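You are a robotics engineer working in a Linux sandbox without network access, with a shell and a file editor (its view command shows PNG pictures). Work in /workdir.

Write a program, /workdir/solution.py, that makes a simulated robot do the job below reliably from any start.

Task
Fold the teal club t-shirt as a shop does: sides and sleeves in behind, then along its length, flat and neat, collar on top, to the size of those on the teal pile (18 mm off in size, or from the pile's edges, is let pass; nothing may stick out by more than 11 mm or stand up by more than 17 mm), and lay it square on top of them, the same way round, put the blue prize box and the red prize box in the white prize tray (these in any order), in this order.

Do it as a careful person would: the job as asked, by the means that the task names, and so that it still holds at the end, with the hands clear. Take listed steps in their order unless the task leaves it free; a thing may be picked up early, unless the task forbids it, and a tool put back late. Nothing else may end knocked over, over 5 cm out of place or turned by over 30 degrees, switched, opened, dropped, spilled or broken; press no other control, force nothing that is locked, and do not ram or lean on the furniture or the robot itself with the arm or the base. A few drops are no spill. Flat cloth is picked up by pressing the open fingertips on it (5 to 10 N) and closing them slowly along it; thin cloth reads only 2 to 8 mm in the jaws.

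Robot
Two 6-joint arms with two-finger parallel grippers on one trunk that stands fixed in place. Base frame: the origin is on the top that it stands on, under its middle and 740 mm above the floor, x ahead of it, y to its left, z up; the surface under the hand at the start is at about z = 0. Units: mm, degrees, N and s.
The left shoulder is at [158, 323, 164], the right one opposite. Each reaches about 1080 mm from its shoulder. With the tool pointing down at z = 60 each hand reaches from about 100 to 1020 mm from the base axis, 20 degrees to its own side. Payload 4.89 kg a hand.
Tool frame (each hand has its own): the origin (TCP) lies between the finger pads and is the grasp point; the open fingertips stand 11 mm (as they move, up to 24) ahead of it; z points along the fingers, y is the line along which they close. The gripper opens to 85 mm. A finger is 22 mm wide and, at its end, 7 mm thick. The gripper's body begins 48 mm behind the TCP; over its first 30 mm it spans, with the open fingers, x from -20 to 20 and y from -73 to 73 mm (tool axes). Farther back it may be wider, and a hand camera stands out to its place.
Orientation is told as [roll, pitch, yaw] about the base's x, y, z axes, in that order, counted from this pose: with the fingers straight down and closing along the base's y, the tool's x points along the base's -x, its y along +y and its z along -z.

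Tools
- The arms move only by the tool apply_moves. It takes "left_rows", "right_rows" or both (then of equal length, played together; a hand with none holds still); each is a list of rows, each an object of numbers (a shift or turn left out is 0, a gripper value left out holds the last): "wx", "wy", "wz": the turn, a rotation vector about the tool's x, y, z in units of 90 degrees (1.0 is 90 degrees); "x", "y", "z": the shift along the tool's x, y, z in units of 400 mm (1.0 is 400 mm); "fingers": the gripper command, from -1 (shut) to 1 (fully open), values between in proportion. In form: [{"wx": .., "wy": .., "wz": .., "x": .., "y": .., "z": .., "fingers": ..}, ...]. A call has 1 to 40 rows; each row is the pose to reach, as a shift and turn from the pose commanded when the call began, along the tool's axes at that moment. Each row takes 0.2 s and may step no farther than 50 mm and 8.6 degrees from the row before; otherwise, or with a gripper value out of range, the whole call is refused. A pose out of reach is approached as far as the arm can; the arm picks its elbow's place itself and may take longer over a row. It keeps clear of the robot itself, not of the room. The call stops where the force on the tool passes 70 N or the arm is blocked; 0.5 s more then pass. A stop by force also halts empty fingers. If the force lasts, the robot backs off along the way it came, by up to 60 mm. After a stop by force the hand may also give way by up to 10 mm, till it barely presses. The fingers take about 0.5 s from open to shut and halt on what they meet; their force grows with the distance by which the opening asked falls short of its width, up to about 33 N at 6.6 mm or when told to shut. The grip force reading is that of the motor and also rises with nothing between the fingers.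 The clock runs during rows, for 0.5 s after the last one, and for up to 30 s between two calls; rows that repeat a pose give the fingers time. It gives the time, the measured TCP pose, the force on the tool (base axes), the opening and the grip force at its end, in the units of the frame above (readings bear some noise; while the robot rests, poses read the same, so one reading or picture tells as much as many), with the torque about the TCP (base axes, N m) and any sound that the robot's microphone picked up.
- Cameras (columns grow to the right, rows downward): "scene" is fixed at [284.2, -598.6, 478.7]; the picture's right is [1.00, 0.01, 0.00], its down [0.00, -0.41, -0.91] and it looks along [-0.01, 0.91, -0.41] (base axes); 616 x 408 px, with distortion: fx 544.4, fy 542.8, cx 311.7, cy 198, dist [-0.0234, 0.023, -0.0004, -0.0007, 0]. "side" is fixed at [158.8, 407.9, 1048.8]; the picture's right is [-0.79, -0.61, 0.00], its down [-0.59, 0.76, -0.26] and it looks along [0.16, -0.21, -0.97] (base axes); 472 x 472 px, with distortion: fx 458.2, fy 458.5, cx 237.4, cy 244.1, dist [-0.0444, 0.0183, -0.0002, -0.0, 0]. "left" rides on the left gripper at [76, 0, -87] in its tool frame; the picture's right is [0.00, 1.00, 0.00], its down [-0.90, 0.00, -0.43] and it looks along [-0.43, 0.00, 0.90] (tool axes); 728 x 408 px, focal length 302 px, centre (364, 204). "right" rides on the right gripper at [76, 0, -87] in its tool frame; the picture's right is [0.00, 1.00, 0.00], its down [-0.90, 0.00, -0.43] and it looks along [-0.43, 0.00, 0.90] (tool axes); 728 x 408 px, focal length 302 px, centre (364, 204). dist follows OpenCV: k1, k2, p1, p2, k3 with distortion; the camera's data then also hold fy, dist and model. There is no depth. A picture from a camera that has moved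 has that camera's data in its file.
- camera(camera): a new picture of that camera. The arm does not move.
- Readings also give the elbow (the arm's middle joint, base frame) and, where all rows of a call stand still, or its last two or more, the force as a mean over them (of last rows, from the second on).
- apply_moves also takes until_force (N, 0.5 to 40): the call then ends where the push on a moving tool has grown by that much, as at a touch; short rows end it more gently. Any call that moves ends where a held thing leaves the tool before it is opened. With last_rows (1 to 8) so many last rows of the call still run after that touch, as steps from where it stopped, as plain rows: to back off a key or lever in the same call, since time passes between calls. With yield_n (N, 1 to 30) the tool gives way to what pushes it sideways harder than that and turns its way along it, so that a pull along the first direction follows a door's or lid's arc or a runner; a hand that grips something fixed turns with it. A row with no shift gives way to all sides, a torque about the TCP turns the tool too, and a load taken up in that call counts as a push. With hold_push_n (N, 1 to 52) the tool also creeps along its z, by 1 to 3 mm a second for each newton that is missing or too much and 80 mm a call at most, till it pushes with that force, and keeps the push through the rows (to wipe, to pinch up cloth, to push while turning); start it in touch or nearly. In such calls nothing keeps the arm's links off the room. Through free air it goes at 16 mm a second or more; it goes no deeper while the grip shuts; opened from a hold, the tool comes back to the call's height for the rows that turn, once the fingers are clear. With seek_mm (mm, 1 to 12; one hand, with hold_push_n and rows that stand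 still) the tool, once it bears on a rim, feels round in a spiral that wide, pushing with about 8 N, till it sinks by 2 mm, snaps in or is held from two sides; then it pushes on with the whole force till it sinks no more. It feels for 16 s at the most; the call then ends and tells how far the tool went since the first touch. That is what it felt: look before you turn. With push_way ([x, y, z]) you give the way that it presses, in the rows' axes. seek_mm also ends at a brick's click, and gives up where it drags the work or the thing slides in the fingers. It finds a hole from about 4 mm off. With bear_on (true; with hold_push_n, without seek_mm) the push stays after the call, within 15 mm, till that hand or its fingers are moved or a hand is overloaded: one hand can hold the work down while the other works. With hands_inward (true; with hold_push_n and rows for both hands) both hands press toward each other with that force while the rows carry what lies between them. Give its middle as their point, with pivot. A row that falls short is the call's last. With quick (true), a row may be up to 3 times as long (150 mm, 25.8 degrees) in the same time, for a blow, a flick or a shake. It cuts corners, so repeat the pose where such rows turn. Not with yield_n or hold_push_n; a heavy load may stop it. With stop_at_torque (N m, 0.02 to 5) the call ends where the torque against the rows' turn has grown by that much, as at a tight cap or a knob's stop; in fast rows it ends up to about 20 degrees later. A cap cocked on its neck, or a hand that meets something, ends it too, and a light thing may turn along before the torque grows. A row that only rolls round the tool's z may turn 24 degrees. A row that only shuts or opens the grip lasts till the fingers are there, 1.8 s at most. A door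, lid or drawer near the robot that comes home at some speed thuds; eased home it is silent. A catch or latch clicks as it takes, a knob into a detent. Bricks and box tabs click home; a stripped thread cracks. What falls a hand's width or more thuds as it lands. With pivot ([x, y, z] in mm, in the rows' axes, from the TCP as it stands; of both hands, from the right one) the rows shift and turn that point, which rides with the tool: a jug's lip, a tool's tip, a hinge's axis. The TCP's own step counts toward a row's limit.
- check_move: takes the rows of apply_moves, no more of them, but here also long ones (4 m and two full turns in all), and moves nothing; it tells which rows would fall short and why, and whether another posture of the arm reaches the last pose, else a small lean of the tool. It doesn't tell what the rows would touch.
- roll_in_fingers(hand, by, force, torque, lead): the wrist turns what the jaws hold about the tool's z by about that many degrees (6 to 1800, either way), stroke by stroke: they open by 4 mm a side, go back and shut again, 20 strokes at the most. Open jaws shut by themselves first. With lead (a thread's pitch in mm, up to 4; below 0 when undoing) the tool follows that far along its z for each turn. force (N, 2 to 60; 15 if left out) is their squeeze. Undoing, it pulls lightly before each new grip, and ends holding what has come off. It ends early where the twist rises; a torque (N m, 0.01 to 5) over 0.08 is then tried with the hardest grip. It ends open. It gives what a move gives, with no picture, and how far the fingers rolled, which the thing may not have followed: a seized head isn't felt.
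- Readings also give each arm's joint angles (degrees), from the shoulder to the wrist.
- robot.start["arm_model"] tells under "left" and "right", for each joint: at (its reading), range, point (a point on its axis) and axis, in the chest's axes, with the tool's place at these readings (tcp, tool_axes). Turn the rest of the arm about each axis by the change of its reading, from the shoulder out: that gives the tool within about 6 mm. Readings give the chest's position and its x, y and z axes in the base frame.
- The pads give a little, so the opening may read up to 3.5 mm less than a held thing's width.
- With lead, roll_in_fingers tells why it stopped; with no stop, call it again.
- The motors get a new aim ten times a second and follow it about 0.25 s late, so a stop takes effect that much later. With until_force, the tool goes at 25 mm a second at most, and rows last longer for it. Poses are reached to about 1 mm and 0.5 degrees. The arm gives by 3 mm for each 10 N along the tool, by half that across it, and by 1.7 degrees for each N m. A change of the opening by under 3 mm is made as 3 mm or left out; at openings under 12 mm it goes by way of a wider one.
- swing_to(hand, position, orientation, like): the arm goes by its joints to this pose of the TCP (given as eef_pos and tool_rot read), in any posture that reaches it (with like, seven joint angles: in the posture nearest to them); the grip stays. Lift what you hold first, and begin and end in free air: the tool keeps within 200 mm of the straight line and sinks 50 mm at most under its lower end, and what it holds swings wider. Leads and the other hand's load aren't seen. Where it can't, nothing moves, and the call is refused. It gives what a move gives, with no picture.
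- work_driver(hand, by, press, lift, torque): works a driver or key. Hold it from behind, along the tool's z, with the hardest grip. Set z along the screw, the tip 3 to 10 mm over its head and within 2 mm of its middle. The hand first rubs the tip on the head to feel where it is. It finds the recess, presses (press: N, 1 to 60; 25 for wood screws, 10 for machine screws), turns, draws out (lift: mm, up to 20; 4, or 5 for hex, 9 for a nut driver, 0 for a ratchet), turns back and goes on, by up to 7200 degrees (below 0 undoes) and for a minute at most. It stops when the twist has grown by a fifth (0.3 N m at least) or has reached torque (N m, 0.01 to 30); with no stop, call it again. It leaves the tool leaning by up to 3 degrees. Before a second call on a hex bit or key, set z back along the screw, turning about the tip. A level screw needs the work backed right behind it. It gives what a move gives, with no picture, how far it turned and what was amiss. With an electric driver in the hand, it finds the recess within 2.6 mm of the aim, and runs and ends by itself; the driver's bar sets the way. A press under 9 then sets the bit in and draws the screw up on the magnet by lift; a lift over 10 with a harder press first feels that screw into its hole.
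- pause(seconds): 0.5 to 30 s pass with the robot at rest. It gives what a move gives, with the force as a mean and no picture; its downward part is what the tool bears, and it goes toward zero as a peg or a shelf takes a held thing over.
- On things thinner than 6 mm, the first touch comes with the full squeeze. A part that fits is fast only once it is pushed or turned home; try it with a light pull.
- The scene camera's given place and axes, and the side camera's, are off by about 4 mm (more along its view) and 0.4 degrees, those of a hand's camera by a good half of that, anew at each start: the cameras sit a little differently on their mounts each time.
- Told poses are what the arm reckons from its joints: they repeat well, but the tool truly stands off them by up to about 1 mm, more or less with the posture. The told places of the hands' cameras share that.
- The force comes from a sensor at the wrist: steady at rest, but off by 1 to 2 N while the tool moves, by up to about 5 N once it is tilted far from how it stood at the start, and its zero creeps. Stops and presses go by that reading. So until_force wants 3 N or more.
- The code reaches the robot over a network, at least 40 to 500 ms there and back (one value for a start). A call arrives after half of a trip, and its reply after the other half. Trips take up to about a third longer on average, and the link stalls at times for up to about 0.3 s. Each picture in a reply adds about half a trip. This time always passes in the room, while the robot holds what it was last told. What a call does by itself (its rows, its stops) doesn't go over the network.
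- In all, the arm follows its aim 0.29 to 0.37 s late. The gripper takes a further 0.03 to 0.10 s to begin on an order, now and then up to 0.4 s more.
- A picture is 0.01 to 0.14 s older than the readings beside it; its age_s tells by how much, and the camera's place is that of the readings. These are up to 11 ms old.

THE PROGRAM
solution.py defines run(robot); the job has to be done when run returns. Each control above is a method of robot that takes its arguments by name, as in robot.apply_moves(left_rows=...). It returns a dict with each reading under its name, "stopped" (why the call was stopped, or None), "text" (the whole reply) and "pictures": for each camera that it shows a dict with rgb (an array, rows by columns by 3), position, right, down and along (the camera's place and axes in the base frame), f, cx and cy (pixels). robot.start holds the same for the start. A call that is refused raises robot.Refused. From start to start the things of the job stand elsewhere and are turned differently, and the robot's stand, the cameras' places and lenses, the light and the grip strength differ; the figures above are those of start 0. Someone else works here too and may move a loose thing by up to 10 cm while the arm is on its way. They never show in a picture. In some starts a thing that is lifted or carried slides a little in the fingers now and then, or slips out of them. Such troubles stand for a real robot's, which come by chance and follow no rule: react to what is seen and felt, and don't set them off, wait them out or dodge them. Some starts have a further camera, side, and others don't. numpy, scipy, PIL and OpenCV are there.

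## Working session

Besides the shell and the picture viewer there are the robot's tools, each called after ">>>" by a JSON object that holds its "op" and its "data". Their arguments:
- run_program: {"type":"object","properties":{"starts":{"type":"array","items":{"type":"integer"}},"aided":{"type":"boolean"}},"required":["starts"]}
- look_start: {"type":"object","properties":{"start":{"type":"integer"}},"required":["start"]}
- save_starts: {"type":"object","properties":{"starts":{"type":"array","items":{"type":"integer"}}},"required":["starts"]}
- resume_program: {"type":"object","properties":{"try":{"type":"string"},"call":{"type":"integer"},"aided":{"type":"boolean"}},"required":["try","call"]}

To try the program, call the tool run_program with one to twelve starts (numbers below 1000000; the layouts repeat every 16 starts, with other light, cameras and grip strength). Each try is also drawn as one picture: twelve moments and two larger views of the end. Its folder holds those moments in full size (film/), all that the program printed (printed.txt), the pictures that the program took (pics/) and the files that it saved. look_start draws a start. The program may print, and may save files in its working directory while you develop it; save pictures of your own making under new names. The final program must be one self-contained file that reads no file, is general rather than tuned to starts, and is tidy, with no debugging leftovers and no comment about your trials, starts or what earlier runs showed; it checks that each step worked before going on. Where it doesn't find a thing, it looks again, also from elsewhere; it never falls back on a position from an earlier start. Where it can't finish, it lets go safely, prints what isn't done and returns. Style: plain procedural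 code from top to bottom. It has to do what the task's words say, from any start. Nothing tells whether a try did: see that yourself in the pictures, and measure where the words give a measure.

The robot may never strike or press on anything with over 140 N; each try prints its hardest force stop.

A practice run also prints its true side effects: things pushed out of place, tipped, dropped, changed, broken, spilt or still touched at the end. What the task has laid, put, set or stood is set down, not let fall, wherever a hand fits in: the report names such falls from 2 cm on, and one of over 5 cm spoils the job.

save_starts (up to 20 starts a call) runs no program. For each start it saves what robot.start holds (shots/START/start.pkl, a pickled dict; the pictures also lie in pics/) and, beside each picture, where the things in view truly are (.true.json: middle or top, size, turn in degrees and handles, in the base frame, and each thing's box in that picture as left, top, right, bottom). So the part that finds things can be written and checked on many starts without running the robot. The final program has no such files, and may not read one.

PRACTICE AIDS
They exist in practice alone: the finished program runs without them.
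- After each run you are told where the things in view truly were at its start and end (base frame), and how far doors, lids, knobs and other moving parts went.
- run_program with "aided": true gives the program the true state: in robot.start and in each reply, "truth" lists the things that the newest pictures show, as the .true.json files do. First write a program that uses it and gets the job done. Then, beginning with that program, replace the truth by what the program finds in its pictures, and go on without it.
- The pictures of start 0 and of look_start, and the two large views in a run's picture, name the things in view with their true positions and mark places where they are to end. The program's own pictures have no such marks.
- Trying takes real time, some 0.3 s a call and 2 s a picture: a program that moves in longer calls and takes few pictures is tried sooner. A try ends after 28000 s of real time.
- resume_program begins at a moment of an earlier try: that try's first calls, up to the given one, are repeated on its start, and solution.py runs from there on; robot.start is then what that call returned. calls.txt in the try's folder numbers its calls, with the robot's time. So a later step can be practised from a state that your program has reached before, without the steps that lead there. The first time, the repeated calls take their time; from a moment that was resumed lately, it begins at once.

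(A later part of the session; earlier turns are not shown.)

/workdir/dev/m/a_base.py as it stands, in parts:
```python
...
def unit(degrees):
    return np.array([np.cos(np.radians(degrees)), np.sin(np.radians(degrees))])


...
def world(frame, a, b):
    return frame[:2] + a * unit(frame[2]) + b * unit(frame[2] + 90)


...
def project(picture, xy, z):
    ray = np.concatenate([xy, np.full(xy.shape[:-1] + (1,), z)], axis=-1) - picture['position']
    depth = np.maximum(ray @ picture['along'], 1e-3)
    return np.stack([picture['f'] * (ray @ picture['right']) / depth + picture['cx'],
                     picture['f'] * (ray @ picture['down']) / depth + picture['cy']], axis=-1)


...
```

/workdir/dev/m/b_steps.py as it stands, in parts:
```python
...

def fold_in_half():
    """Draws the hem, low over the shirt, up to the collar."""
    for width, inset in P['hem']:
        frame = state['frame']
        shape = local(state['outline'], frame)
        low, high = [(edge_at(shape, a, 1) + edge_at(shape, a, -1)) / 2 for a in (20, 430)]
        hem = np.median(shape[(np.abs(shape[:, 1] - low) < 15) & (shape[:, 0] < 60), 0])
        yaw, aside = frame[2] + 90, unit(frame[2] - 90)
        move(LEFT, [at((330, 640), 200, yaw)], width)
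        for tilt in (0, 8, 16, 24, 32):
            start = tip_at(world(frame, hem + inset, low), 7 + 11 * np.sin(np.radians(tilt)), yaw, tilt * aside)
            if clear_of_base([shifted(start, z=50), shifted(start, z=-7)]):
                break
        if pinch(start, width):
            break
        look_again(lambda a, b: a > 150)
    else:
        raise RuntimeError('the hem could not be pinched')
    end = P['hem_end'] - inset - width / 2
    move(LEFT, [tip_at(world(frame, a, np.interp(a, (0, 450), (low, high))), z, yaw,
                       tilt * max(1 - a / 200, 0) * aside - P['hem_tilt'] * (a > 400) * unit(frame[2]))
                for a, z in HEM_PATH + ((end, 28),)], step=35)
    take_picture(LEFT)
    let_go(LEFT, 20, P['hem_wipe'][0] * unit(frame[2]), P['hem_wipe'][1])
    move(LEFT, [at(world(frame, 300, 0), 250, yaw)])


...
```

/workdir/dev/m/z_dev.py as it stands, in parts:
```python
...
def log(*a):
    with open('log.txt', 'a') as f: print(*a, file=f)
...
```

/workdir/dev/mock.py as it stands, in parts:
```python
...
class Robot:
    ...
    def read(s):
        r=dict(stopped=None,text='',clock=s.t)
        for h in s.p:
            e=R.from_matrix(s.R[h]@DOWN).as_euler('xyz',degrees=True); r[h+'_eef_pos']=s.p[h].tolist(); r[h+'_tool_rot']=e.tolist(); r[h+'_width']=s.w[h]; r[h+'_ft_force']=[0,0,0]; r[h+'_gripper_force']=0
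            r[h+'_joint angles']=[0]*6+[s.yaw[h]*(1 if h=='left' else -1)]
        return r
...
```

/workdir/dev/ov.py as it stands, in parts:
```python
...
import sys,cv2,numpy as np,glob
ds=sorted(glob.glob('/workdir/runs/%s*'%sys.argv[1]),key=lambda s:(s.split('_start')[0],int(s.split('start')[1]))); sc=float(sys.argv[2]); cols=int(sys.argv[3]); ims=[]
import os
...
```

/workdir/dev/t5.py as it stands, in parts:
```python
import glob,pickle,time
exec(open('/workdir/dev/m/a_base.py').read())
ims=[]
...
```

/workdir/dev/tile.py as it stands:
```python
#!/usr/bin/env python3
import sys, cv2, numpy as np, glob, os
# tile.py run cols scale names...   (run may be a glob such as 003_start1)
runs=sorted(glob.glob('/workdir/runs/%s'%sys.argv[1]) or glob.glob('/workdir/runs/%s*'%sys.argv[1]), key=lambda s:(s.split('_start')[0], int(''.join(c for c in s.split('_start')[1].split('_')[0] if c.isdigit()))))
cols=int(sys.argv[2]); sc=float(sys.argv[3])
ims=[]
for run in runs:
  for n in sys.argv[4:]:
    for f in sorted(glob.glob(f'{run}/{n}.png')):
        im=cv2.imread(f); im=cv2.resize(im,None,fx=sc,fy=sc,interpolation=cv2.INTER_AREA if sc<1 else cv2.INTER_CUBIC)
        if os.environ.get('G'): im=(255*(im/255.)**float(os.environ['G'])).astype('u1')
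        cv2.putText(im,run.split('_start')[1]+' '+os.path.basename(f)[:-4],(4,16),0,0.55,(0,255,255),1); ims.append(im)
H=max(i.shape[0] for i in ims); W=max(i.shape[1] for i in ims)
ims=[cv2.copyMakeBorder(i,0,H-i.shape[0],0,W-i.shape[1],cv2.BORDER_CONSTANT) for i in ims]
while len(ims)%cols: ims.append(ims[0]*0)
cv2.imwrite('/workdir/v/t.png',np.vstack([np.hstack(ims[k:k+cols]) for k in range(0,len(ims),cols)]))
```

>>> {"op": "run_program", "data": {"starts": [128,130,131,133,135,138,139,140], "aided": true}}

```text
start 128: the program ran to its end; ended at 368 s after 180 calls; force stops 0; side effects: none; picture: runs/021_start128/film.png
truly, at the start (base frame, mm): teal club t-shirt middle [449.0, 625.0, 2.0], its own corners (two of the hem, then the upper outer ends) [[189.0, 443.0, 2.0], [189.0, 807.0, 3.0], [576.0, 900.0, 3.0], [576.0, 350.0, 3.0]], the middle of its top edge [673.0, 625.0, 2.0], 100% lying open; blue prize box middle [432.0, 4.0, 20.0], turned -105.0 degrees; prize tray top [310.0, 220.0, 4.0], turned -90.0 degrees; red prize box middle [351.0, 26.0, 20.0], turned -105.0 degrees; prize board middle [391.0, 15.0, 4.0], turned -105.0 degrees; white prize tray middle [310.0, 220.0, 18.0], turned -90.0 degrees
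truly, at the end (base frame, mm): teal club t-shirt middle [54.0, 205.0, 56.0], its own corners (two of the hem, then the upper outer ends) [[122.0, 305.0, 26.0], [127.0, 123.0, 44.0], [90.0, 228.0, 54.0], [97.0, 168.0, 55.0]], the middle of its top edge [168.0, 188.0, 43.0], 27% lying open; blue prize box middle [309.0, 263.0, 16.0], turned 0.0 degrees; prize tray top [310.0, 220.0, 4.0], turned -90.0 degrees; red prize box middle [310.0, 180.0, 16.0], turned -90.0 degrees; white prize tray middle [310.0, 220.0, 18.0], turned -90.0 degrees; folded club t-shirt middle [84.0, 201.0, 31.0], turned -93.0 degrees; prize board middle [391.0, 15.0, 4.0], turned -105.0 degrees; folded club t-shirt middle [93.0, 201.0, 10.0], turned -96.0 degrees

start 130: the program ran to its end; ended at 326 s after 146 calls; force stops 0; side effects: none; picture: runs/021_start130/film.png
truly, at the start (base frame, mm): teal club t-shirt middle [473.0, 638.0, 2.0], its own corners (two of the hem, then the upper outer ends) [[214.0, 454.0, 2.0], [212.0, 819.0, 3.0], [598.0, 913.0, 3.0], [601.0, 364.0, 3.0]], the middle of its top edge [697.0, 639.0, 2.0], 100% lying open; blue prize box middle [357.0, 60.0, 20.0], turned -90.0 degrees; prize tray top [315.0, 233.0, 4.0], turned -92.0 degrees; red prize box middle [273.0, 60.0, 20.0], turned -90.0 degrees; prize board middle [315.0, 60.0, 4.0], turned -90.0 degrees; white prize tray middle [315.0, 233.0, 18.0], turned -92.0 degrees
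truly, at the end (base frame, mm): teal club t-shirt middle [55.0, 189.0, 55.0], its own corners (two of the hem, then the upper outer ends) [[161.0, 256.0, 46.0], [143.0, 124.0, 59.0], [94.0, 220.0, 55.0], [95.0, 144.0, 52.0]], the middle of its top edge [176.0, 184.0, 43.0], 29% lying open; blue prize box middle [316.0, 273.0, 16.0], turned -2.0 degrees; prize tray top [315.0, 233.0, 4.0], turned -92.0 degrees; red prize box middle [315.0, 191.0, 16.0], turned -92.0 degrees; prize board middle [315.0, 60.0, 4.0], turned -90.0 degrees; white prize tray middle [315.0, 233.0, 18.0], turned -92.0 degrees; folded club t-shirt middle [80.0, 193.0, 31.0], turned -92.0 degrees; folded club t-shirt middle [89.0, 195.0, 10.0], turned -94.0 degrees

start 131: the program ran to its end; ended at 276 s after 121 calls; force stops 0; side effects: club tee is still touched; picture: runs/021_start131/film.png
truly, at the start (base frame, mm): teal club t-shirt middle [478.0, 647.0, 2.0], its own corners (two of the hem, then the upper outer ends) [[216.0, 467.0, 2.0], [220.0, 832.0, 3.0], [608.0, 920.0, 3.0], [602.0, 371.0, 3.0]], the middle of its top edge [702.0, 645.0, 2.0], 100% lying open; blue prize box middle [381.0, -31.0, 20.0], turned 168.0 degrees; prize tray top [310.0, 220.0, 4.0], turned -90.0 degrees; red prize box middle [398.0, 52.0, 20.0], turned 168.0 degrees; prize board middle [390.0, 11.0, 4.0], turned 168.0 degrees; white prize tray middle [310.0, 220.0, 18.0], turned -90.0 degrees
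truly, at the end (base frame, mm): teal club t-shirt middle [599.0, 353.0, 179.0], its own corners (two of the hem, then the upper outer ends) [[664.0, 414.0, 144.0], [546.0, 325.0, 49.0], [636.0, 366.0, 157.0], [570.0, 334.0, 140.0]], the middle of its top edge [612.0, 355.0, 57.0], 9% lying open; blue prize box middle [381.0, -31.0, 20.0], turned 168.0 degrees; prize tray top [310.0, 220.0, 4.0], turned -90.0 degrees; red prize box middle [398.0, 52.0, 20.0], turned 168.0 degrees; white prize tray middle [310.0, 220.0, 18.0], turned -90.0 degrees; prize board middle [390.0, 11.0, 4.0], turned 168.0 degrees
FAIL a move ended early: out of reach

start 133: the program ran to its end; ended at 360 s after 180 calls; force stops 0; side effects: none; picture: runs/021_start133/film.png
truly, at the start (base frame, mm): teal club t-shirt middle [412.0, 650.0, 2.0], its own corners (two of the hem, then the upper outer ends) [[144.0, 479.0, 2.0], [161.0, 843.0, 3.0], [551.0, 918.0, 3.0], [526.0, 370.0, 3.0]], the middle of its top edge [636.0, 639.0, 2.0], 100% lying open; blue prize box middle [369.0, 58.0, 20.0], turned 28.0 degrees; prize tray top [309.0, 217.0, 4.0], turned -89.0 degrees; red prize box middle [409.0, -16.0, 20.0], turned 28.0 degrees; prize board middle [389.0, 21.0, 4.0], turned 28.0 degrees; white prize tray middle [309.0, 217.0, 18.0], turned -89.0 degrees
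truly, at the end (base frame, mm): teal club t-shirt middle [99.0, 155.0, 55.0], its own corners (two of the hem, then the upper outer ends) [[253.0, 178.0, 12.0], [141.0, 64.0, 2.0], [130.0, 175.0, 78.0], [113.0, 126.0, 48.0]], the middle of its top edge [192.0, 106.0, 50.0], 25% lying open; blue prize box middle [308.0, 258.0, 16.0], turned 1.0 degrees; prize tray top [309.0, 217.0, 4.0], turned -89.0 degrees; red prize box middle [309.0, 174.0, 16.0], turned 1.0 degrees; white prize tray middle [309.0, 217.0, 18.0], turned -89.0 degrees; folded club t-shirt middle [86.0, 196.0, 31.0], turned -90.0 degrees; prize board middle [389.0, 21.0, 4.0], turned 28.0 degrees; folded club t-shirt middle [95.0, 200.0, 10.0], turned -92.0 degrees

start 135: the program ran to its end; ended at 367 s after 177 calls; force stops 0; side effects: none; picture: runs/021_start135/film.png
truly, at the start (base frame, mm): teal club t-shirt middle [403.0, 659.0, 2.0], its own corners (two of the hem, then the upper outer ends) [[139.0, 483.0, 2.0], [148.0, 847.0, 3.0], [537.0, 930.0, 3.0], [523.0, 381.0, 3.0]], the middle of its top edge [627.0, 653.0, 2.0], 100% lying open; blue prize box middle [344.0, 56.0, 20.0], turned -62.0 degrees; prize tray top [260.0, 220.0, 4.0], turned -90.0 degrees; red prize box middle [270.0, 16.0, 20.0], turned -62.0 degrees; prize board middle [307.0, 36.0, 4.0], turned -62.0 degrees; white prize tray middle [260.0, 220.0, 18.0], turned -90.0 degrees
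truly, at the end (base frame, mm): teal club t-shirt middle [1.0, 172.0, 54.0], its own corners (two of the hem, then the upper outer ends) [[109.0, 238.0, 46.0], [101.0, 119.0, 55.0], [61.0, 189.0, 56.0], [39.0, 150.0, 52.0]], the middle of its top edge [124.0, 185.0, 43.0], 29% lying open; blue prize box middle [261.0, 263.0, 16.0], turned 0.0 degrees; prize tray top [260.0, 220.0, 4.0], turned -90.0 degrees; red prize box middle [262.0, 194.0, 16.0], turned -99.0 degrees; white prize tray middle [260.0, 220.0, 18.0], turned -90.0 degrees; prize board middle [307.0, 36.0, 4.0], turned -62.0 degrees; folded club t-shirt middle [32.0, 177.0, 31.0], turned -87.0 degrees; folded club t-shirt middle [42.0, 183.0, 10.0], turned -90.0 degrees
FAIL the boxes could not be put in the tray

start 138: the program ran to its end; ended at 286 s after 140 calls; force stops 0; side effects: club tee is still touched; picture: runs/021_start138/film.png
truly, at the start (base frame, mm): teal club t-shirt middle [459.0, 654.0, 2.0], its own corners (two of the hem, then the upper outer ends) [[196.0, 476.0, 2.0], [203.0, 841.0, 3.0], [591.0, 926.0, 3.0], [581.0, 377.0, 3.0]], the middle of its top edge [683.0, 650.0, 2.0], 100% lying open; blue prize box middle [354.0, 38.0, 20.0], turned 52.0 degrees; prize tray top [305.0, 227.0, 4.0], turned -90.0 degrees; red prize box middle [420.0, -14.0, 20.0], turned 52.0 degrees; white prize tray middle [305.0, 227.0, 18.0], turned -90.0 degrees
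truly, at the end (base frame, mm): teal club t-shirt middle [59.0, 211.0, 55.0], its own corners (two of the hem, then the upper outer ends) [[157.0, 330.0, 54.0], [134.0, 115.0, 56.0], [98.0, 250.0, 51.0], [97.0, 182.0, 48.0]], the middle of its top edge [187.0, 210.0, 43.0], 30% lying open; blue prize box middle [304.0, 268.0, 16.0], turned -179.0 degrees; prize tray top [305.0, 228.0, 4.0], turned -90.0 degrees; red prize box middle [305.0, 188.0, 16.0], turned -179.0 degrees; white prize tray middle [305.0, 228.0, 18.0], turned -90.0 degrees; prize board middle [387.0, 12.0, 4.0], turned 52.0 degrees; folded club t-shirt middle [82.0, 217.0, 31.0], turned -85.0 degrees; folded club t-shirt middle [94.0, 226.0, 10.0], turned -87.0 degrees

start 139: the program ran to its end; ended at 317 s after 155 calls; force stops 0; side effects: none; picture: runs/021_start139/film.png
truly, at the start (base frame, mm): teal club t-shirt middle [447.0, 657.0, 2.0], its own corners (two of the hem, then the upper outer ends) [[180.0, 485.0, 2.0], [195.0, 850.0, 3.0], [585.0, 926.0, 3.0], [562.0, 377.0, 3.0]], the middle of its top edge [671.0, 647.0, 2.0], 100% lying open; blue prize box middle [371.0, -27.0, 20.0], turned 170.0 degrees; prize tray top [310.0, 220.0, 4.0], turned -90.0 degrees; red prize box middle [386.0, 56.0, 20.0], turned 170.0 degrees; prize board middle [378.0, 15.0, 4.0], turned 170.0 degrees; white prize tray middle [310.0, 220.0, 18.0], turned -90.0 degrees
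truly, at the end (base frame, mm): teal club t-shirt middle [55.0, 189.0, 54.0], its own corners (two of the hem, then the upper outer ends) [[163.0, 274.0, 46.0], [156.0, 91.0, 18.0], [86.0, 228.0, 59.0], [100.0, 166.0, 46.0]], the middle of its top edge [178.0, 192.0, 43.0], 29% lying open; blue prize box middle [311.0, 258.0, 16.0], turned -179.0 degrees; prize tray top [310.0, 220.0, 4.0], turned -90.0 degrees; red prize box middle [310.0, 179.0, 16.0], turned 180.0 degrees; white prize tray middle [310.0, 220.0, 18.0], turned -90.0 degrees; folded club t-shirt middle [85.0, 198.0, 31.0], turned -86.0 degrees; prize board middle [378.0, 15.0, 4.0], turned 170.0 degrees; folded club t-shirt middle [96.0, 206.0, 10.0], turned -88.0 degrees

start 140: the program ran to its end; ended at 335 s after 149 calls; force stops 0; side effects: club tee is still touched; picture: runs/021_start140/film.png
truly, at the start (base frame, mm): teal club t-shirt middle [430.0, 664.0, 2.0], its own corners (two of the hem, then the upper outer ends) [[169.0, 483.0, 2.0], [172.0, 848.0, 3.0], [559.0, 937.0, 3.0], [555.0, 389.0, 3.0]], the middle of its top edge [654.0, 662.0, 2.0], 100% lying open; blue prize box middle [348.0, 63.0, 20.0], turned -17.0 degrees; prize tray top [310.0, 224.0, 4.0], turned -87.0 degrees; red prize box middle [323.0, -17.0, 20.0], turned -17.0 degrees; prize board middle [336.0, 23.0, 4.0], turned -17.0 degrees; white prize tray middle [310.0, 224.0, 18.0], turned -87.0 degrees
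truly, at the end (base frame, mm): teal club t-shirt middle [66.0, 219.0, 55.0], its own corners (two of the hem, then the upper outer ends) [[136.0, 307.0, 49.0], [148.0, 135.0, 43.0], [100.0, 253.0, 55.0], [119.0, 187.0, 48.0]], the middle of its top edge [200.0, 212.0, 43.0], 29% lying open; blue prize box middle [310.0, 266.0, 16.0], turned 3.0 degrees; prize tray top [310.0, 224.0, 4.0], turned -87.0 degrees; red prize box middle [315.0, 184.0, 16.0], turned 5.0 degrees; prize board middle [336.0, 23.0, 4.0], turned -17.0 degrees; white prize tray middle [310.0, 224.0, 18.0], turned -87.0 degrees; folded club t-shirt middle [82.0, 218.0, 31.0], turned -88.0 degrees; folded club t-shirt middle [91.0, 224.0, 10.0], turned -90.0 degrees
```

```bash
cd /workdir; for d in runs/021*; do echo == $d; grep -h "FRAME\|PINCH\|PACKET\|SCOOP\|FAIL\|PILE\|STOP\|short by" $d/log.txt | sed 's/{.name.*yaw.: //' | cut -c1-260; done
```

```text
== runs/021_start128
PILE -93.0, 'tilt': 0, 'foot_top_z': [21.0, 41.0]} [-111.     0.2] -0.8 230.27956283748003 207.9219490257127
MOUNT {'left': array([ 1.07063528, -0.16592656]), 'right': array([-0.86847275,  1.64835411])} FRAME [ 1.91974404e+02  6.27375034e+02 -2.74772980e-01] 15:179/-179 60:179/-179 120:179/-179 180:179/-179 240:178/-179 300:235/-234 360:272/-272 420:198/-209 450:148/
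PINCH 22 True [3.8] 14.3
PINCH 22 True [4.5] 14.9
PINCH 22 False [22.] 0.1
PINCH 24 False [24.1] 0.0
PINCH 29 True [3.1] 37.8
PINCH 22 True [4.5] 12.2
PINCH 22 False [21.7] 0.1
PINCH 24 True [3.5] 7.7
PACKET [437.74210314 632.47825179  -3.0221381 ] 217.49151139604038 213.6408716749977
PACKET [562.89020894 326.41685892 117.53060423] 222.85901547737552 214.40245083709448
SCOOP True [8. 8.]
[164] t=336.1 real=2705 r q=[309.3, 264.0, 28.1, 90.2, -0.2, -0.1] F=[-0.1, -0.1, 1.7] w=50.0 g=44.5 STOP stopped in row 14 (right hand): the force on the tool changed by as much as was asked; the commanded pose now lies on th 
[176] t=360.9 real=2732 r q=[309.5, 184.2, 28.3, 90.1, 0.0, 0.0] F=[0.3, 0.2, 0.8] w=50.0 g=44.9 STOP stopped in row 14 (right hand): the force on the tool changed by as much as was asked; the commanded pose now lies on th 
== runs/021_start130
PILE -92.0, 'tilt': 0, 'foot_top_z': [21.0, 41.0]} [-116.1   -2.3] -0.1 236.08829620402872 206.7584702182065
MOUNT {'left': array([1.00181811, 1.79889999]), 'right': array([-0.62793426, -1.5123454 ])} FRAME [2.18834035e+02 6.37754680e+02 3.68675719e-01] 15:179/-179 60:179/-179 120:178/-180 180:179/-179 240:179/-179 300:234/-235 360:272/-272 420:200/-210 450:150/-153 
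PINCH 22 True [4.7] 6.5
PINCH 22 True [4.7] 5.2
PINCH 22 True [4.3] 6.2
PINCH 22 False [22.3] 0.0
PINCH 24 True [3.7] 4.1
PINCH 29 True [4.] 26.4
PACKET [470.52916165 647.6280378   -1.49096053] 217.97587158839767 210.63703140567938
PACKET [588.43350037 328.00358991 125.57710315] 231.15239431339023 210.0239289635314
SCOOP True [8.1 8.1]
[130] t=290.7 real=2588 r q=[316.1, 273.6, 28.9, 88.8, 0.1, -0.0] F=[0.5, 0.5, 0.9] w=49.9 g=26.8 STOP stopped in row 13 (right hand): the force on the tool changed by as much as was asked; the commanded pose now lies on th 
[142] t=317.5 real=2622 r q=[315.2, 193.7, 27.9, 89.1, 0.4, 0.4] F=[-0.2, 0.6, 0.8] w=50.5 g=27.4 STOP stopped in row 14 (right hand): the force on the tool changed by as much as was asked; the commanded pose now lies on th 
== runs/021_start131
PILE -90.0, 'tilt': 0, 'foot_top_z': [21.0, 41.0]} [-117.9   -1.1] 0.2 237.23270934355813 208.0695340101602
MOUNT {'left': array([2.87534381, 0.74655385]), 'right': array([-1.95562127,  0.7033966 ])} FRAME [220.89027641 651.06789858  -0.86031079] 15:180/-180 60:179/-180 120:180/-180 180:180/-180 240:180/-180 300:235/-235 360:273/-273 420:203/-215 450:159/-160 a -3..
PINCH 22 True [4.1] 5.3
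PINCH 22 True [4.8] 7.3
PINCH 22 False [22.3] 0.1
PINCH 24 True [3.6] 7.1
PINCH 22 True [4.1] 31.3
PINCH 22 False [22.1] 0.1
PINCH 24 True [4.1] 9.9
PACKET [475.84236852 656.15022248  -1.78667575] 226.54977113365604 213.40104528251155
PACKET [605.12303498 344.38337786 133.31908719] 228.9738519719329 215.10522862140124
SCOOP True [7.7 7.2]
[121] t=275.6 real=2313 l q=[645.8, 386.1, 290.5, -137.0, -5.5, 1.7] F=[-1.7, -0.8, -1.3] w=7.2 g=31.2 r q=[560.0, 303.1, 280.0, 43.3, -10.0, 15.5] F=[-1.1, 0.1, -1.0] w=6.7 g=27.4 right hand out of reach, approached as far as the arm can: row 11 (row 11: join
FAIL a move ended early: out of reach
== runs/021_start133
PILE -90.0, 'tilt': 0, 'foot_top_z': [21.0, 41.0]} [-117.    -1.4] -0.1 235.98690522435894 207.32365852635684
MOUNT {'left': array([-0.89242568,  1.13829607]), 'right': array([-3.62589258, -1.24810698])} FRAME [155.01881221 659.67929142  -2.46693848] 15:180/-180 60:180/-180 120:180/-179 180:180/-181 240:180/-180 300:234/-235 360:272/-273 420:203/-215 450:159/-162 a -3
PINCH 29 False [28.8] 0.0
PINCH 36 True [3.6] 20.8
PINCH 22 True [4.] 20.8
PINCH 29 False [29.2] 0.0
PINCH 36 True [5.8] 2.5
PINCH 22 True [4.7] 6.2
PINCH 29 False [29.2] 0.1
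PINCH 36 True [4.3] 5.0
PACKET [399.75468553 689.53316505 -21.22292738] 230.79713474870323 221.84390087116105
PACKET [609.80921364 325.39760032 128.40969739] 247.69406261616177 217.3708353685679
SCOOP False [0.  8.3]
[164] t=326.1 real=2613 r q=[307.8, 258.5, 28.3, 90.9, 0.2, 0.0] F=[0.3, -0.1, 1.5] w=50.0 g=20.6 STOP stopped in row 14 (right hand): the force on the tool changed by as much as was asked; the commanded pose now lies on th 
[176] t=352.1 real=2646 r q=[309.4, 179.4, 28.5, 90.9, -0.0, 0.1] F=[0.5, 0.2, 1.0] w=50.0 g=20.6 STOP stopped in row 14 (right hand): the force on the tool changed by as much as was asked; the commanded pose now lies on th 
== runs/021_start135
PILE -87.0, 'tilt': 0, 'foot_top_z': [21.0, 41.0]} [-116.7    0. ] -0.4 238.6457444883581 206.86893686802708
MOUNT {'left': array([-0.0023761 , -0.50324996]), 'right': array([3.13289638, 1.27866762])} FRAME [147.22253669 665.04117405  -1.23958109] 15:179/-180 60:179/-180 120:180/-179 180:179/-180 240:179/-180 300:236/-235 360:273/-273 420:201/-212 450:154/-153 a -3..
PINCH 22 True [3.9] 3.6
PINCH 22 True [4.8] 6.3
PINCH 22 True [3.9] 3.6
PINCH 22 True [3.6] 29.9
PINCH 22 False [22.1] 0.0
PINCH 24 True [3.6] 7.7
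PACKET [390.81922375 668.14263947  -2.52535324] 224.4908421011727 213.14689633136584
PACKET [582.37785401 335.43905926 125.50929318] 231.8660256980782 215.48419329774543
SCOOP True [8.1 8.1]
[135] t=269.5 real=2522 r q=[260.5, 262.8, 35.1, 89.8, 0.0, 0.3] F=[0.3, 0.5, 1.1] w=50.1 g=29.6 STOP stopped in row 12 (right hand): the force on the tool changed by as much as was asked; the commanded pose now lies on th 
[175] t=363.2 real=2639 r q=[260.2, 183.0, 28.6, 90.2, 0.0, 0.0] F=[0.2, -0.4, 0.2] w=54.0 g=29.2 STOP stopped in row 14 (right hand): the force on the tool changed by as much as was asked; the commanded pose now lies on th 
FAIL the boxes could not be put in the tray
== runs/021_start138
PILE -85.0, 'tilt': 0, 'foot_top_z': [21.0, 41.0]} [-117.3   -0.8] -0.1 235.8111703468958 206.1598387957067
MOUNT {'left': array([0.3406915 , 2.70236185]), 'right': array([ 3.95761793, -0.87670855])} FRAME [202.52213234 658.70040107  -1.12440183] 15:181/-180 60:181/-181 120:180/-180 180:180/-181 240:180/-181 300:234/-234 360:273/-273 420:200/-214 450:161/-161 a -2..
PINCH 22 True [3.8] 26.6
PINCH 22 True [3.8] 27.3
PINCH 22 False [22.] 0.0
PINCH 24 True [3.5] 27.2
PINCH 22 True [3.5] 26.9
PACKET [460.94466289 655.4232501   -2.13070917] 220.69541683965883 214.43007332864866
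PACKET [598.27399769 334.55713896 128.90828732] 232.68317152195846 216.68625764633404
SCOOP True [6.3 7.7]
[124] t=250.0 real=2620 r q=[303.8, 269.5, 28.6, 91.2, 0.1, 0.0] F=[-0.8, -0.1, 1.6] w=50.0 g=26.5 STOP stopped in row 14 (right hand): the force on the tool changed by as much as was asked; the commanded pose now lies on th 
[136] t=278.2 real=2802 r q=[305.3, 189.1, 36.0, 91.3, 0.1, -0.1] F=[-0.3, 0.2, 1.7] w=50.0 g=26.5 STOP stopped in row 12 (right hand): the force on the tool changed by as much as was asked; the commanded pose now lies on th 
== runs/021_start139
PILE -86.0, 'tilt': 0, 'foot_top_z': [21.0, 41.0]} [-116.3   -1.8] -0.0 236.66621435276667 207.29555002927938
MOUNT {'left': array([-0.78638867, -2.60066163]), 'right': array([-1.79859308,  2.76535744])} FRAME [188.38071955 669.15320146  -2.70272846] 15:181/-181 60:181/-181 120:181/-181 180:181/-181 240:180/-181 300:235/-235 360:273/-272 420:203/-216 450:162/-164 a -3
PINCH 22 False [22.4] 0.0
PINCH 24 True [3.9] 8.7
PINCH 22 True [3.9] 7.5
PINCH 22 False [22.1] 0.0
PINCH 24 True [3.9] 8.6
PINCH 22 True [3.9] 6.5
PINCH 29 True [3.6] 9.0
PACKET [447.36844467 665.37961266  -3.9638362 ] 220.00710368204506 211.0593387510972
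PACKET [585.70473803 338.36330629 126.10454335] 228.99597626748306 213.62923086704492
SCOOP True [7.3 6.4]
[139] t=287.0 real=2546 r q=[311.2, 262.2, 28.7, 90.1, -0.1, -0.0] F=[-0.6, 0.3, 0.4] w=50.1 g=29.9 STOP stopped in row 14 (right hand): the force on the tool changed by as much as was asked; the commanded pose now lies on th 
[151] t=310.3 real=2576 r q=[310.1, 182.0, 28.8, 90.1, 0.3, 0.0] F=[0.0, -0.2, 1.7] w=50.1 g=29.5 STOP stopped in row 14 (right hand): the force on the tool changed by as much as was asked; the commanded pose now lies on th 
== runs/021_start140
PILE -88.0, 'tilt': 0, 'foot_top_z': [21.0, 41.0]} [-109.8    0.6] 0.2 230.36006529372344 208.401872265496
MOUNT {'left': array([2.98331187, 0.39638592]), 'right': array([-1.87212907,  1.73397335])} FRAME [ 1.70845524e+02  6.65784227e+02 -3.11912598e-01] 15:181/-180 60:181/-180 120:181/-181 180:180/-181 240:181/-181 300:235/-235 360:272/-274 420:196/-218 450:165/-1
PINCH 22 False [22.1] 0.1
PINCH 24 False [23.7] 0.0
PINCH 29 True [3.7] 10.4
PINCH 22 True [3.7] 39.5
PINCH 22 True [3.7] 39.6
PINCH 22 False [22.3] 0.0
PINCH 24 True [3.7] 39.4
PACKET [413.66762133 680.67111029  -0.85022414] 242.71676372839042 208.70261575663082
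PACKET [585.16418352 335.80764631 127.25320901] 245.45778403753445 214.7945068101728
SCOOP True [7.6 7.6]
[133] t=300.4 real=2737 r q=[310.0, 269.8, 28.3, 92.9, -0.1, -0.1] F=[0.2, 0.3, 0.9] w=49.9 g=39.4 STOP stopped in row 14 (right hand): the force on the tool changed by as much as was asked; the commanded pose now lies on th 
[145] t=327.2 real=2914 r q=[314.3, 189.6, 28.2, 94.1, 0.0, -0.1] F=[0.1, 0.3, 1.6] w=50.4 g=40.0 STOP stopped in row 14 (right hand): the force on the tool changed by as much as was asked; the commanded pose now lies on th 
```

```bash
cd /workdir; N="k9 e1" python3 dev/endv.py 021
```

```text
021_start128 top 90.0 centre [-30.   2.] 56.0 corners [(-126, -95, 61), (55, -114, 43), (82, 106, 47), (-116, 98, 66)] own [(33, 106, 26), (47, -76, 44), (5, 27, 54), (15, -32, 55), (85, -9, 43)]
021_start130 top 81.0 centre [-25.  -5.] 55.0 corners [(-134, -104, 60), (79, -115, 41), (87, 98, 53), (-124, 89, 69)] own [(79, 66, 46), (65, -67, 59), (13, 27, 55), (17, -48, 52), (96, -6, 43)]
021_start133 top 90.0 centre [ 13. -41.] 55.0 corners [(-133, -80, 68), (92, -137, 35), (161, 1, 63), (-6, 50, 53)] own [(167, -18, 12), (55, -132, 2), (44, -21, 78), (27, -70, 48), (106, -90, 50)]
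021_start135 top 78.0 centre [-31.  -3.] 54.0 corners [(-135, 98, 56), (-141, -107, 40), (81, -119, 47), (76, 105, 44)] own [(80, 57, 46), (66, -62, 55), (30, 10, 56), (6, -27, 52), (92, 3, 43)]
021_start138 top 85.0 centre [-23.  -4.] 55.0 corners [(-114, 99, 57), (-130, -108, 63), (81, -119, 42), (88, 117, 57)] own [(85, 106, 54), (43, -105, 56), (19, 31, 51), (12, -36, 48), (104, -15, 43)]
021_start139 top 81.0 centre [-31.  -7.] 54.0 corners [(-129, 95, 70), (-132, -107, 51), (80, -117, 45), (74, 99, 45)] own [(83, 70, 46), (63, -112, 18), (3, 30, 59), (13, -33, 46), (92, -12, 43)]
021_start140 top 85.0 centre [-16.   3.] 55.0 corners [(-117, 90, 66), (-118, -101, 57), (104, -105, 42), (100, 105, 44)] own [(58, 87, 49), (63, -84, 43), (19, 34, 55), (36, -32, 48), (118, -9, 43)]
```

View /workdir/v/t.png

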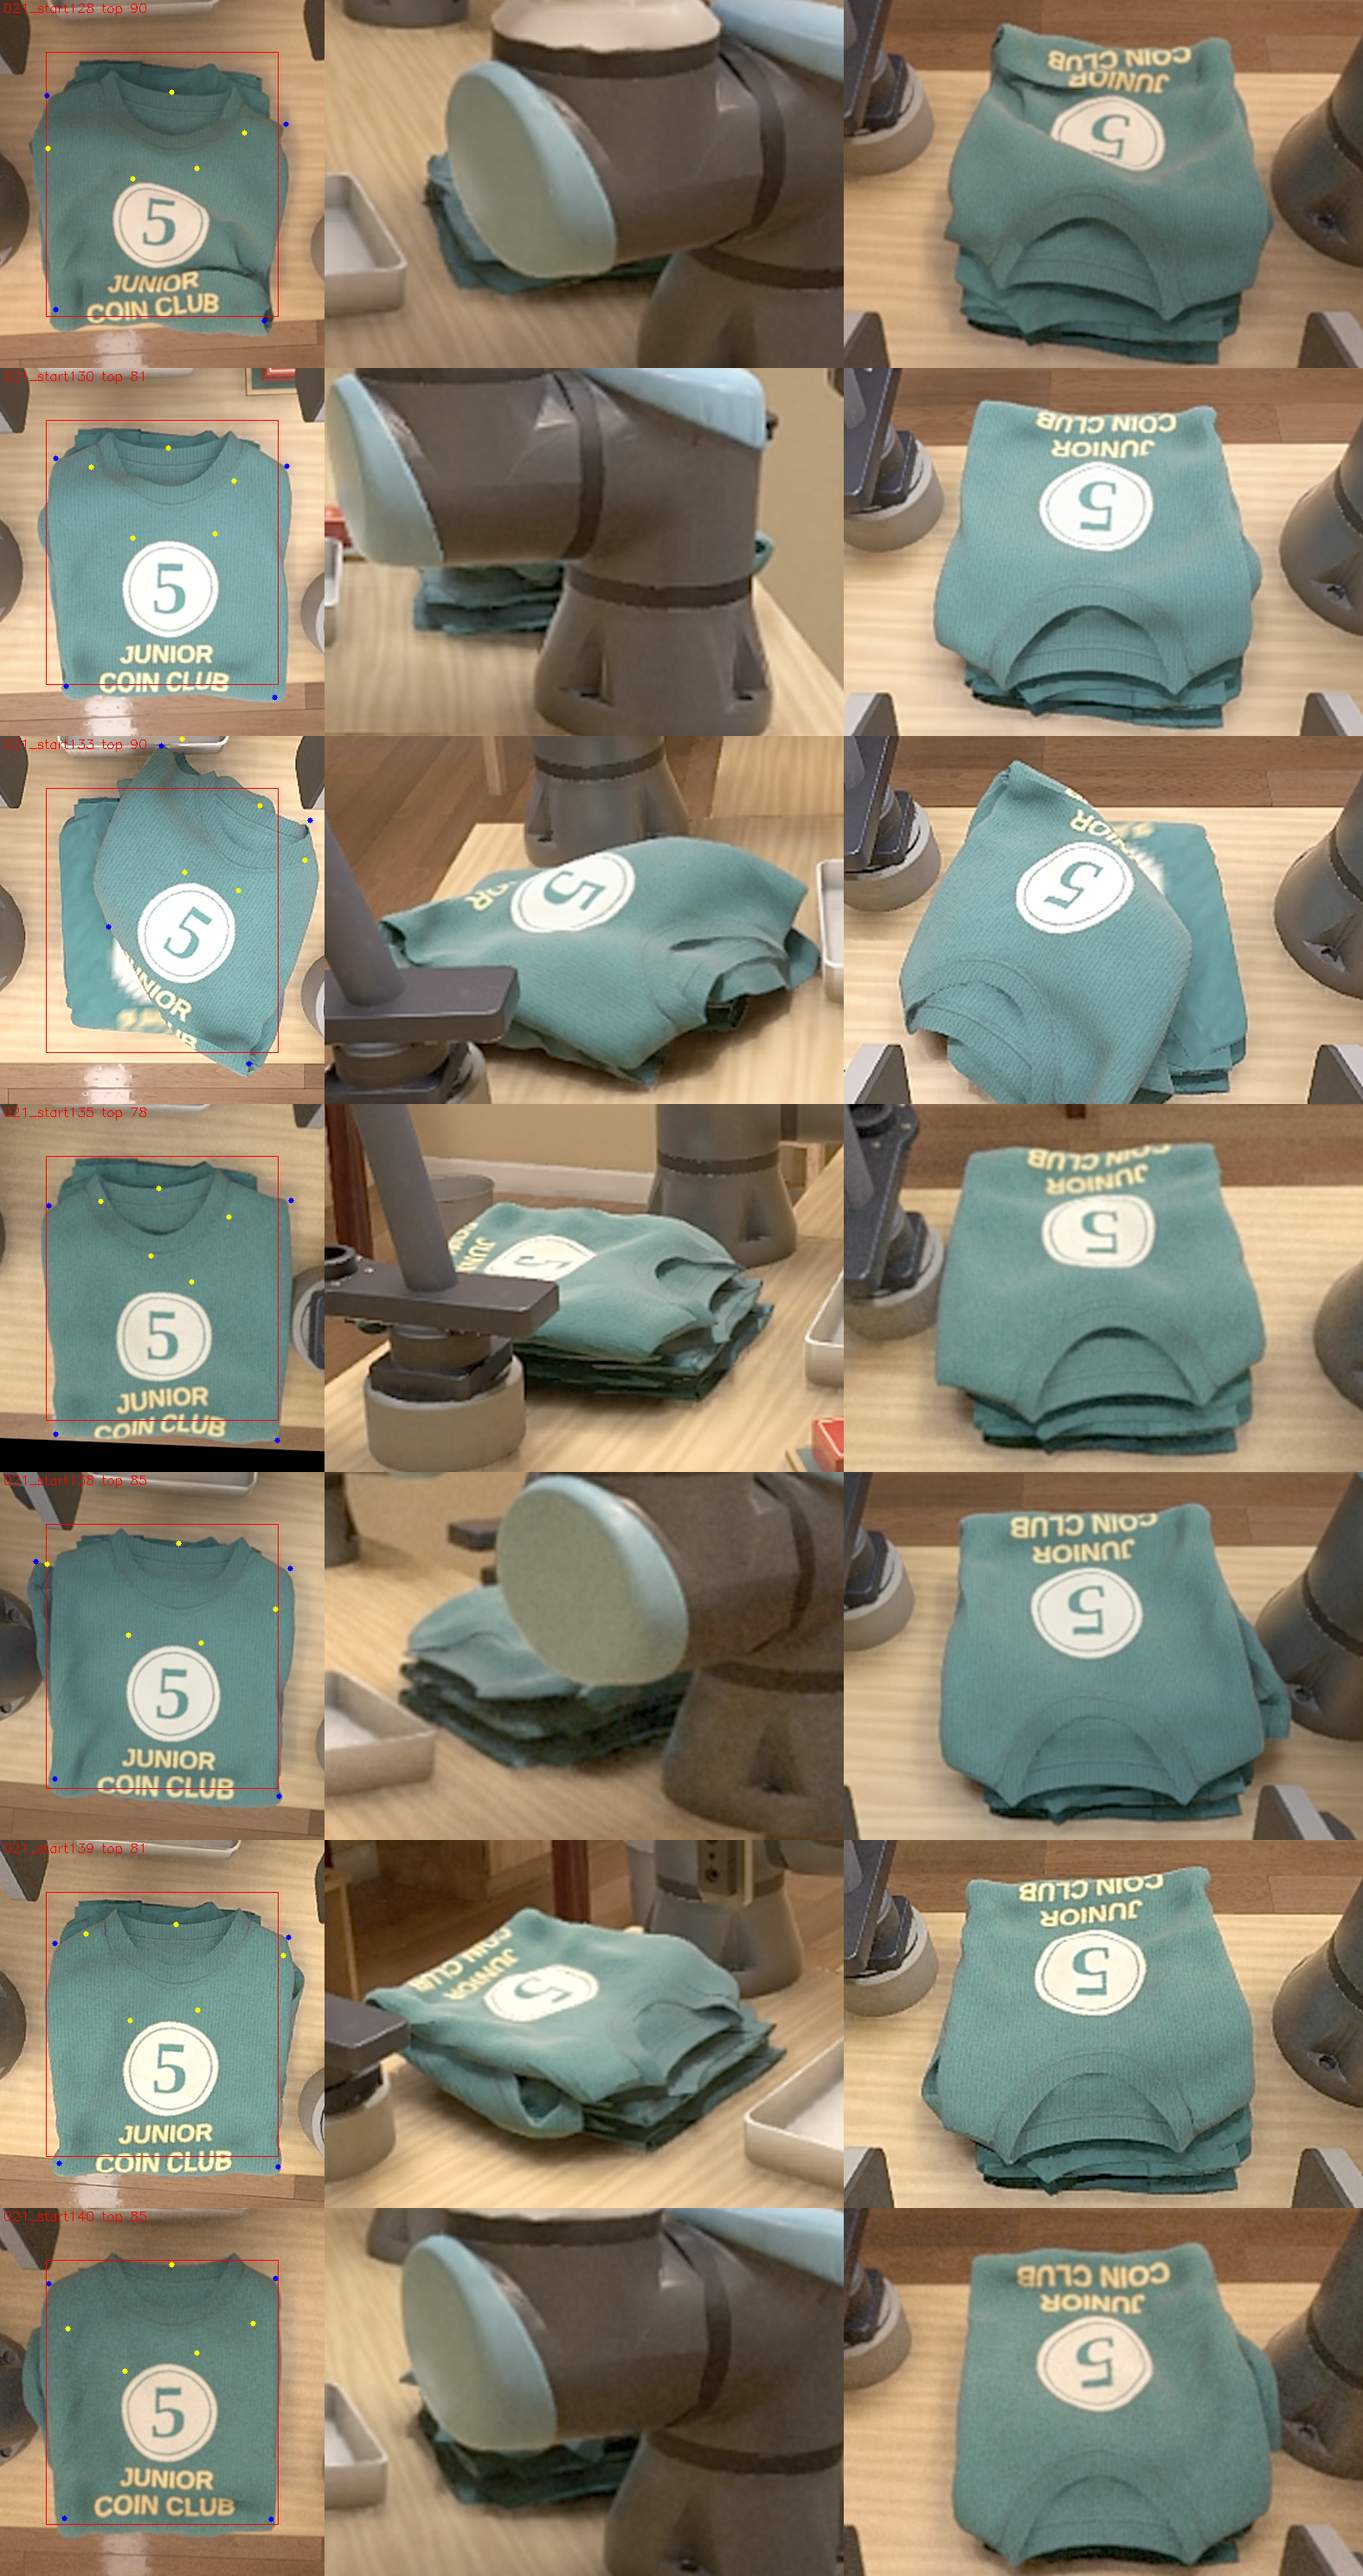

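```bash
cd /workdir; cat > dev/st.py <<'E'
#!/usr/bin/env python3
# st.py RUN scale : last strip view, packet view and slid packet view of each start
import sys,glob,pickle,cv2,numpy as np,re
exec(open('/workdir/dev/m/a_base.py').read())
ds=sorted(glob.glob('/workdir/runs/%s*'%sys.argv[1]),key=lambda s:(s.split('_start')[0],int(s.split('start')[1]))); sc=float(sys.argv[2]); cols=[]
def top(f,c,h,w,th=0,z=8):
    D=pickle.load(open(f,'rb')); A,B=np.meshgrid(np.arange(h/2,-h/2,-1/sc),np.arange(w/2,-w/2,-1/sc),indexing='ij')
    X=np.array(c)+A[...,None]*unit(th)+B[...,None]*unit(th+90); im=cv2.remap(D['pic']['rgb'],project(D['pic'],X,z).astype('f4'),None,cv2.INTER_CUBIC)
    g=im[...,1].astype('f4'); t=im[...,1]>im[...,0]; m=np.median(g[t]) if t.any() else 100
    g=np.clip((g/m-1)*260+140,0,255).astype('u1'); T=[o for o in D['truth'] or [] if o['name'].startswith('teal')]
    cv2.putText(g,f.split('/')[-2][9:]+' '+f.split('/')[-1][:3]+(' z%.0f'%T[0]['top_z'] if T else ''),(3,13),0,0.45,0,1); return g
for d in ds:
    fs=sorted(glob.glob(d+'/p*.pkl')); L=open(d+'/log.txt').read(); ims=[]
    half=[i for i,f in enumerate(fs) if 'fold_in_half' in f]
    if not half: continue
    fr=eval(re.search(r'BASE1.*?\} (\[.*?\])',L).group(1)); n=int(re.search(r'BASE1 (\d+)',L).group(1))
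    strip=[m.group(1) for m in re.finditer(r'PIC (p\d+_overview) \[(\d+)\]',L) if int(m.group(2))<=n][-1]
    ims.append(top(f'{d}/{strip}.pkl',world(np.array(fr),245,0),530,270,fr[2]))
    for m in re.finditer(r'PIC (p\d+_overview).*\n(?:.*\n)??PACKET \[(.*?)\]',L):
        p=np.array(m.group(2).split(),float); ims.append(top(f'{d}/{m.group(1)}.pkl',world(p,115,0),280,270,p[2],15))
    cols.append(np.vstack(ims))
H=max(c.shape[0] for c in cols); cv2.imwrite('/workdir/v/t.png',np.hstack([cv2.copyMakeBorder(c,0,H-c.shape[0],0,0,0) for c in cols]))
E
python3 dev/st.py 021 0.9; for d in runs/021*; do echo $d; grep -B1 "^BASE1" $d/log.txt | head -1| cut -c1-200; done
```

```text
runs/021_start128
PIC p19_overview [100] {'centre': [433.0, 625.0, 7.0], 'top_z': 33.0, 'own_corners': [[184.0, 549.0, 23.0], [189.0, 652.0, 17.0], [555.0, 586.0, 11.0], [569.0, 669.0, 18.0]]}
runs/021_start130
PIC p18_overview [79] {'centre': [465.0, 644.0, 6.0], 'top_z': 22.0, 'own_corners': [[214.0, 616.0, 7.0], [223.0, 668.0, 17.0], [593.0, 606.0, 6.0], [597.0, 687.0, 19.0]]}
runs/021_start131
PIC p19_overview [87] {'centre': [467.0, 653.0, 6.0], 'top_z': 24.0, 'own_corners': [[217.0, 606.0, 16.0], [219.0, 707.0, 13.0], [593.0, 613.0, 9.0], [595.0, 699.0, 13.0]]}
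runs/021_start133
PIC p19_overview [97] {'centre': [388.0, 651.0, 7.0], 'top_z': 30.0, 'own_corners': [[159.0, 506.0, 2.0], [161.0, 692.0, 29.0], [504.0, 604.0, 9.0], [532.0, 682.0, 19.0]]}
runs/021_start135
PIC p17_overview [74] {'centre': [395.0, 665.0, 6.0], 'top_z': 21.0, 'own_corners': [[145.0, 633.0, 19.0], [149.0, 704.0, 16.0], [520.0, 625.0, 10.0], [529.0, 707.0, 14.0]]}
runs/021_start138
PIC p16_overview [73] {'centre': [455.0, 653.0, 6.0], 'top_z': 27.0, 'own_corners': [[203.0, 595.0, 8.0], [204.0, 739.0, 6.0], [582.0, 605.0, 7.0], [583.0, 692.0, 16.0]]}
runs/021_start139
PIC p19_overview [88] {'centre': [445.0, 661.0, 6.0], 'top_z': 23.0, 'own_corners': [[189.0, 627.0, 17.0], [192.0, 726.0, 19.0], [567.0, 611.0, 12.0], [575.0, 701.0, 17.0]]}
runs/021_start140
PIC p17_overview [72] {'centre': [433.0, 675.0, 7.0], 'top_z': 28.0, 'own_corners': [[181.0, 606.0, 7.0], [175.0, 722.0, 18.0], [550.0, 643.0, 11.0], [573.0, 721.0, 11.0]]}
```

View /workdir/v/t.png

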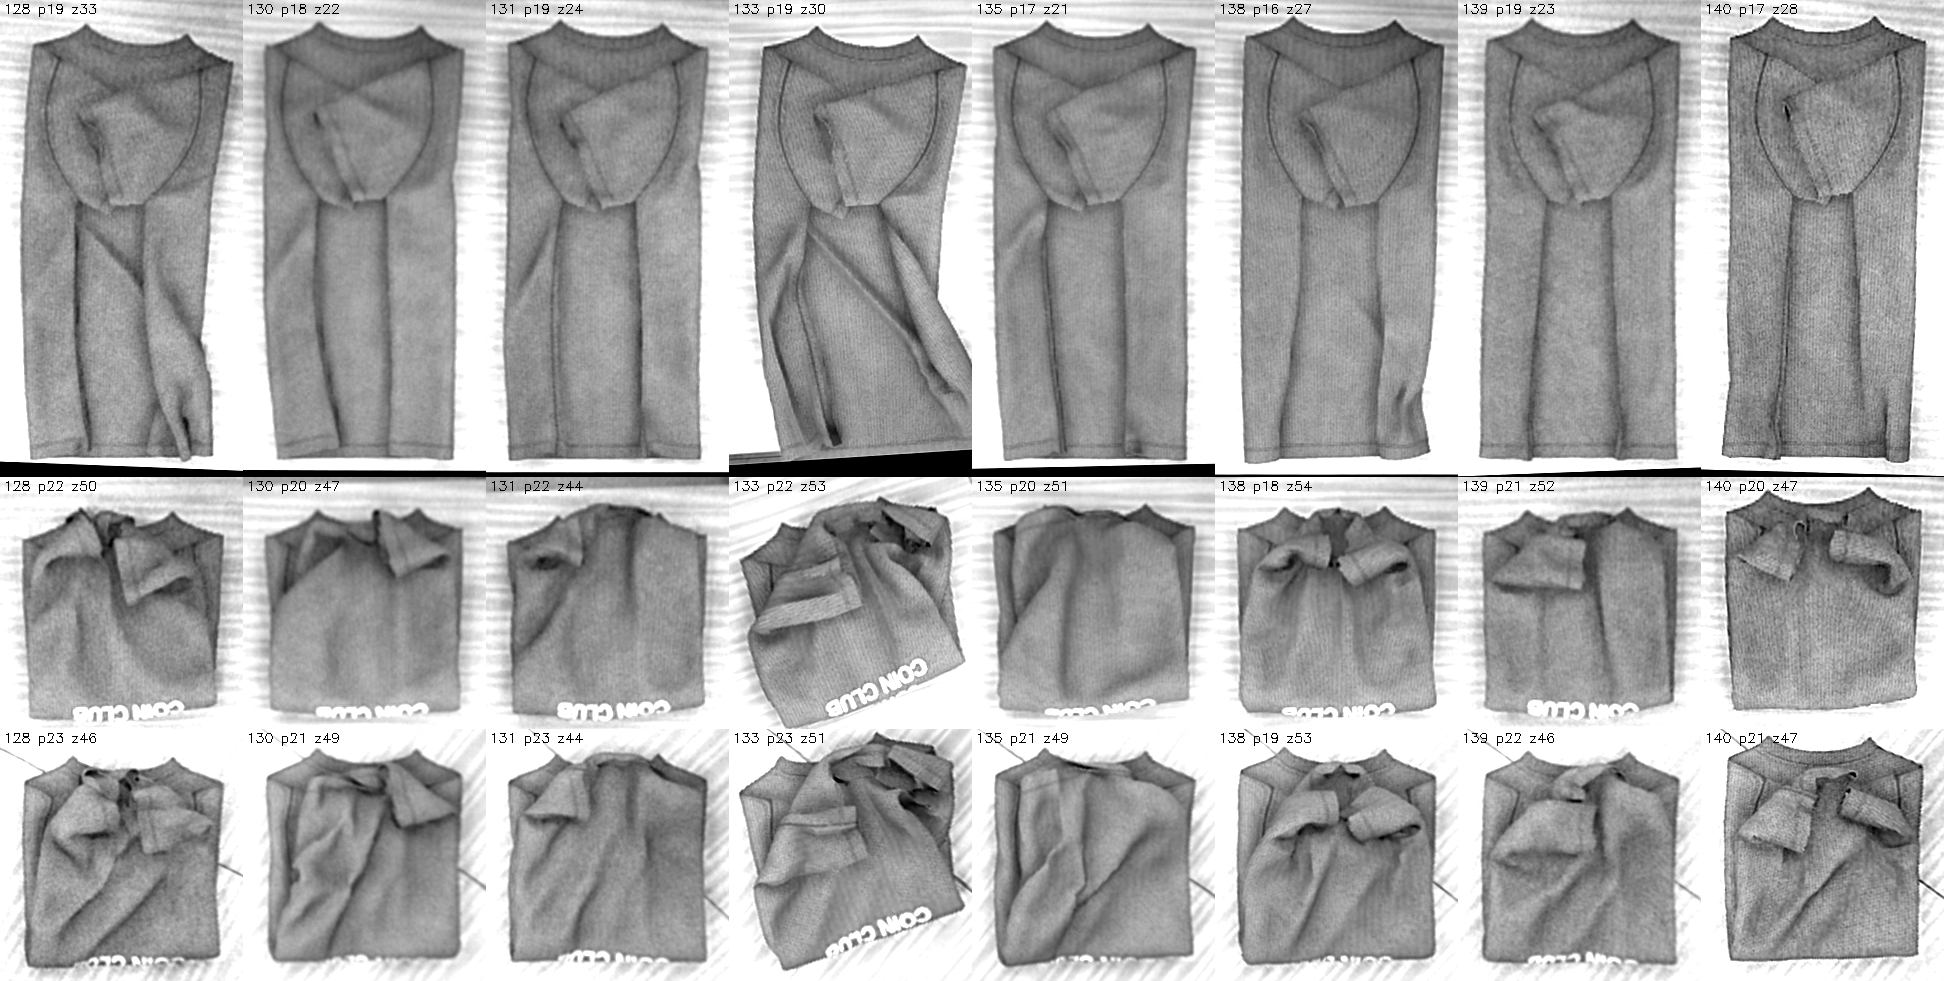

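```bash
cd /workdir; G=0.7 python3 dev/tile.py "021_start1[34][0589]" 3 0.8 "p*lay_on_pile"; ls runs/021_start135/film
```

```text
00_0s.png
01_18s.png
02_45s.png
03_66s.png
04_86s.png
05_119s.png
06_143s.png
07_178s.png
08_217s.png
09_246s.png
10_312s.png
11_367s.png
```

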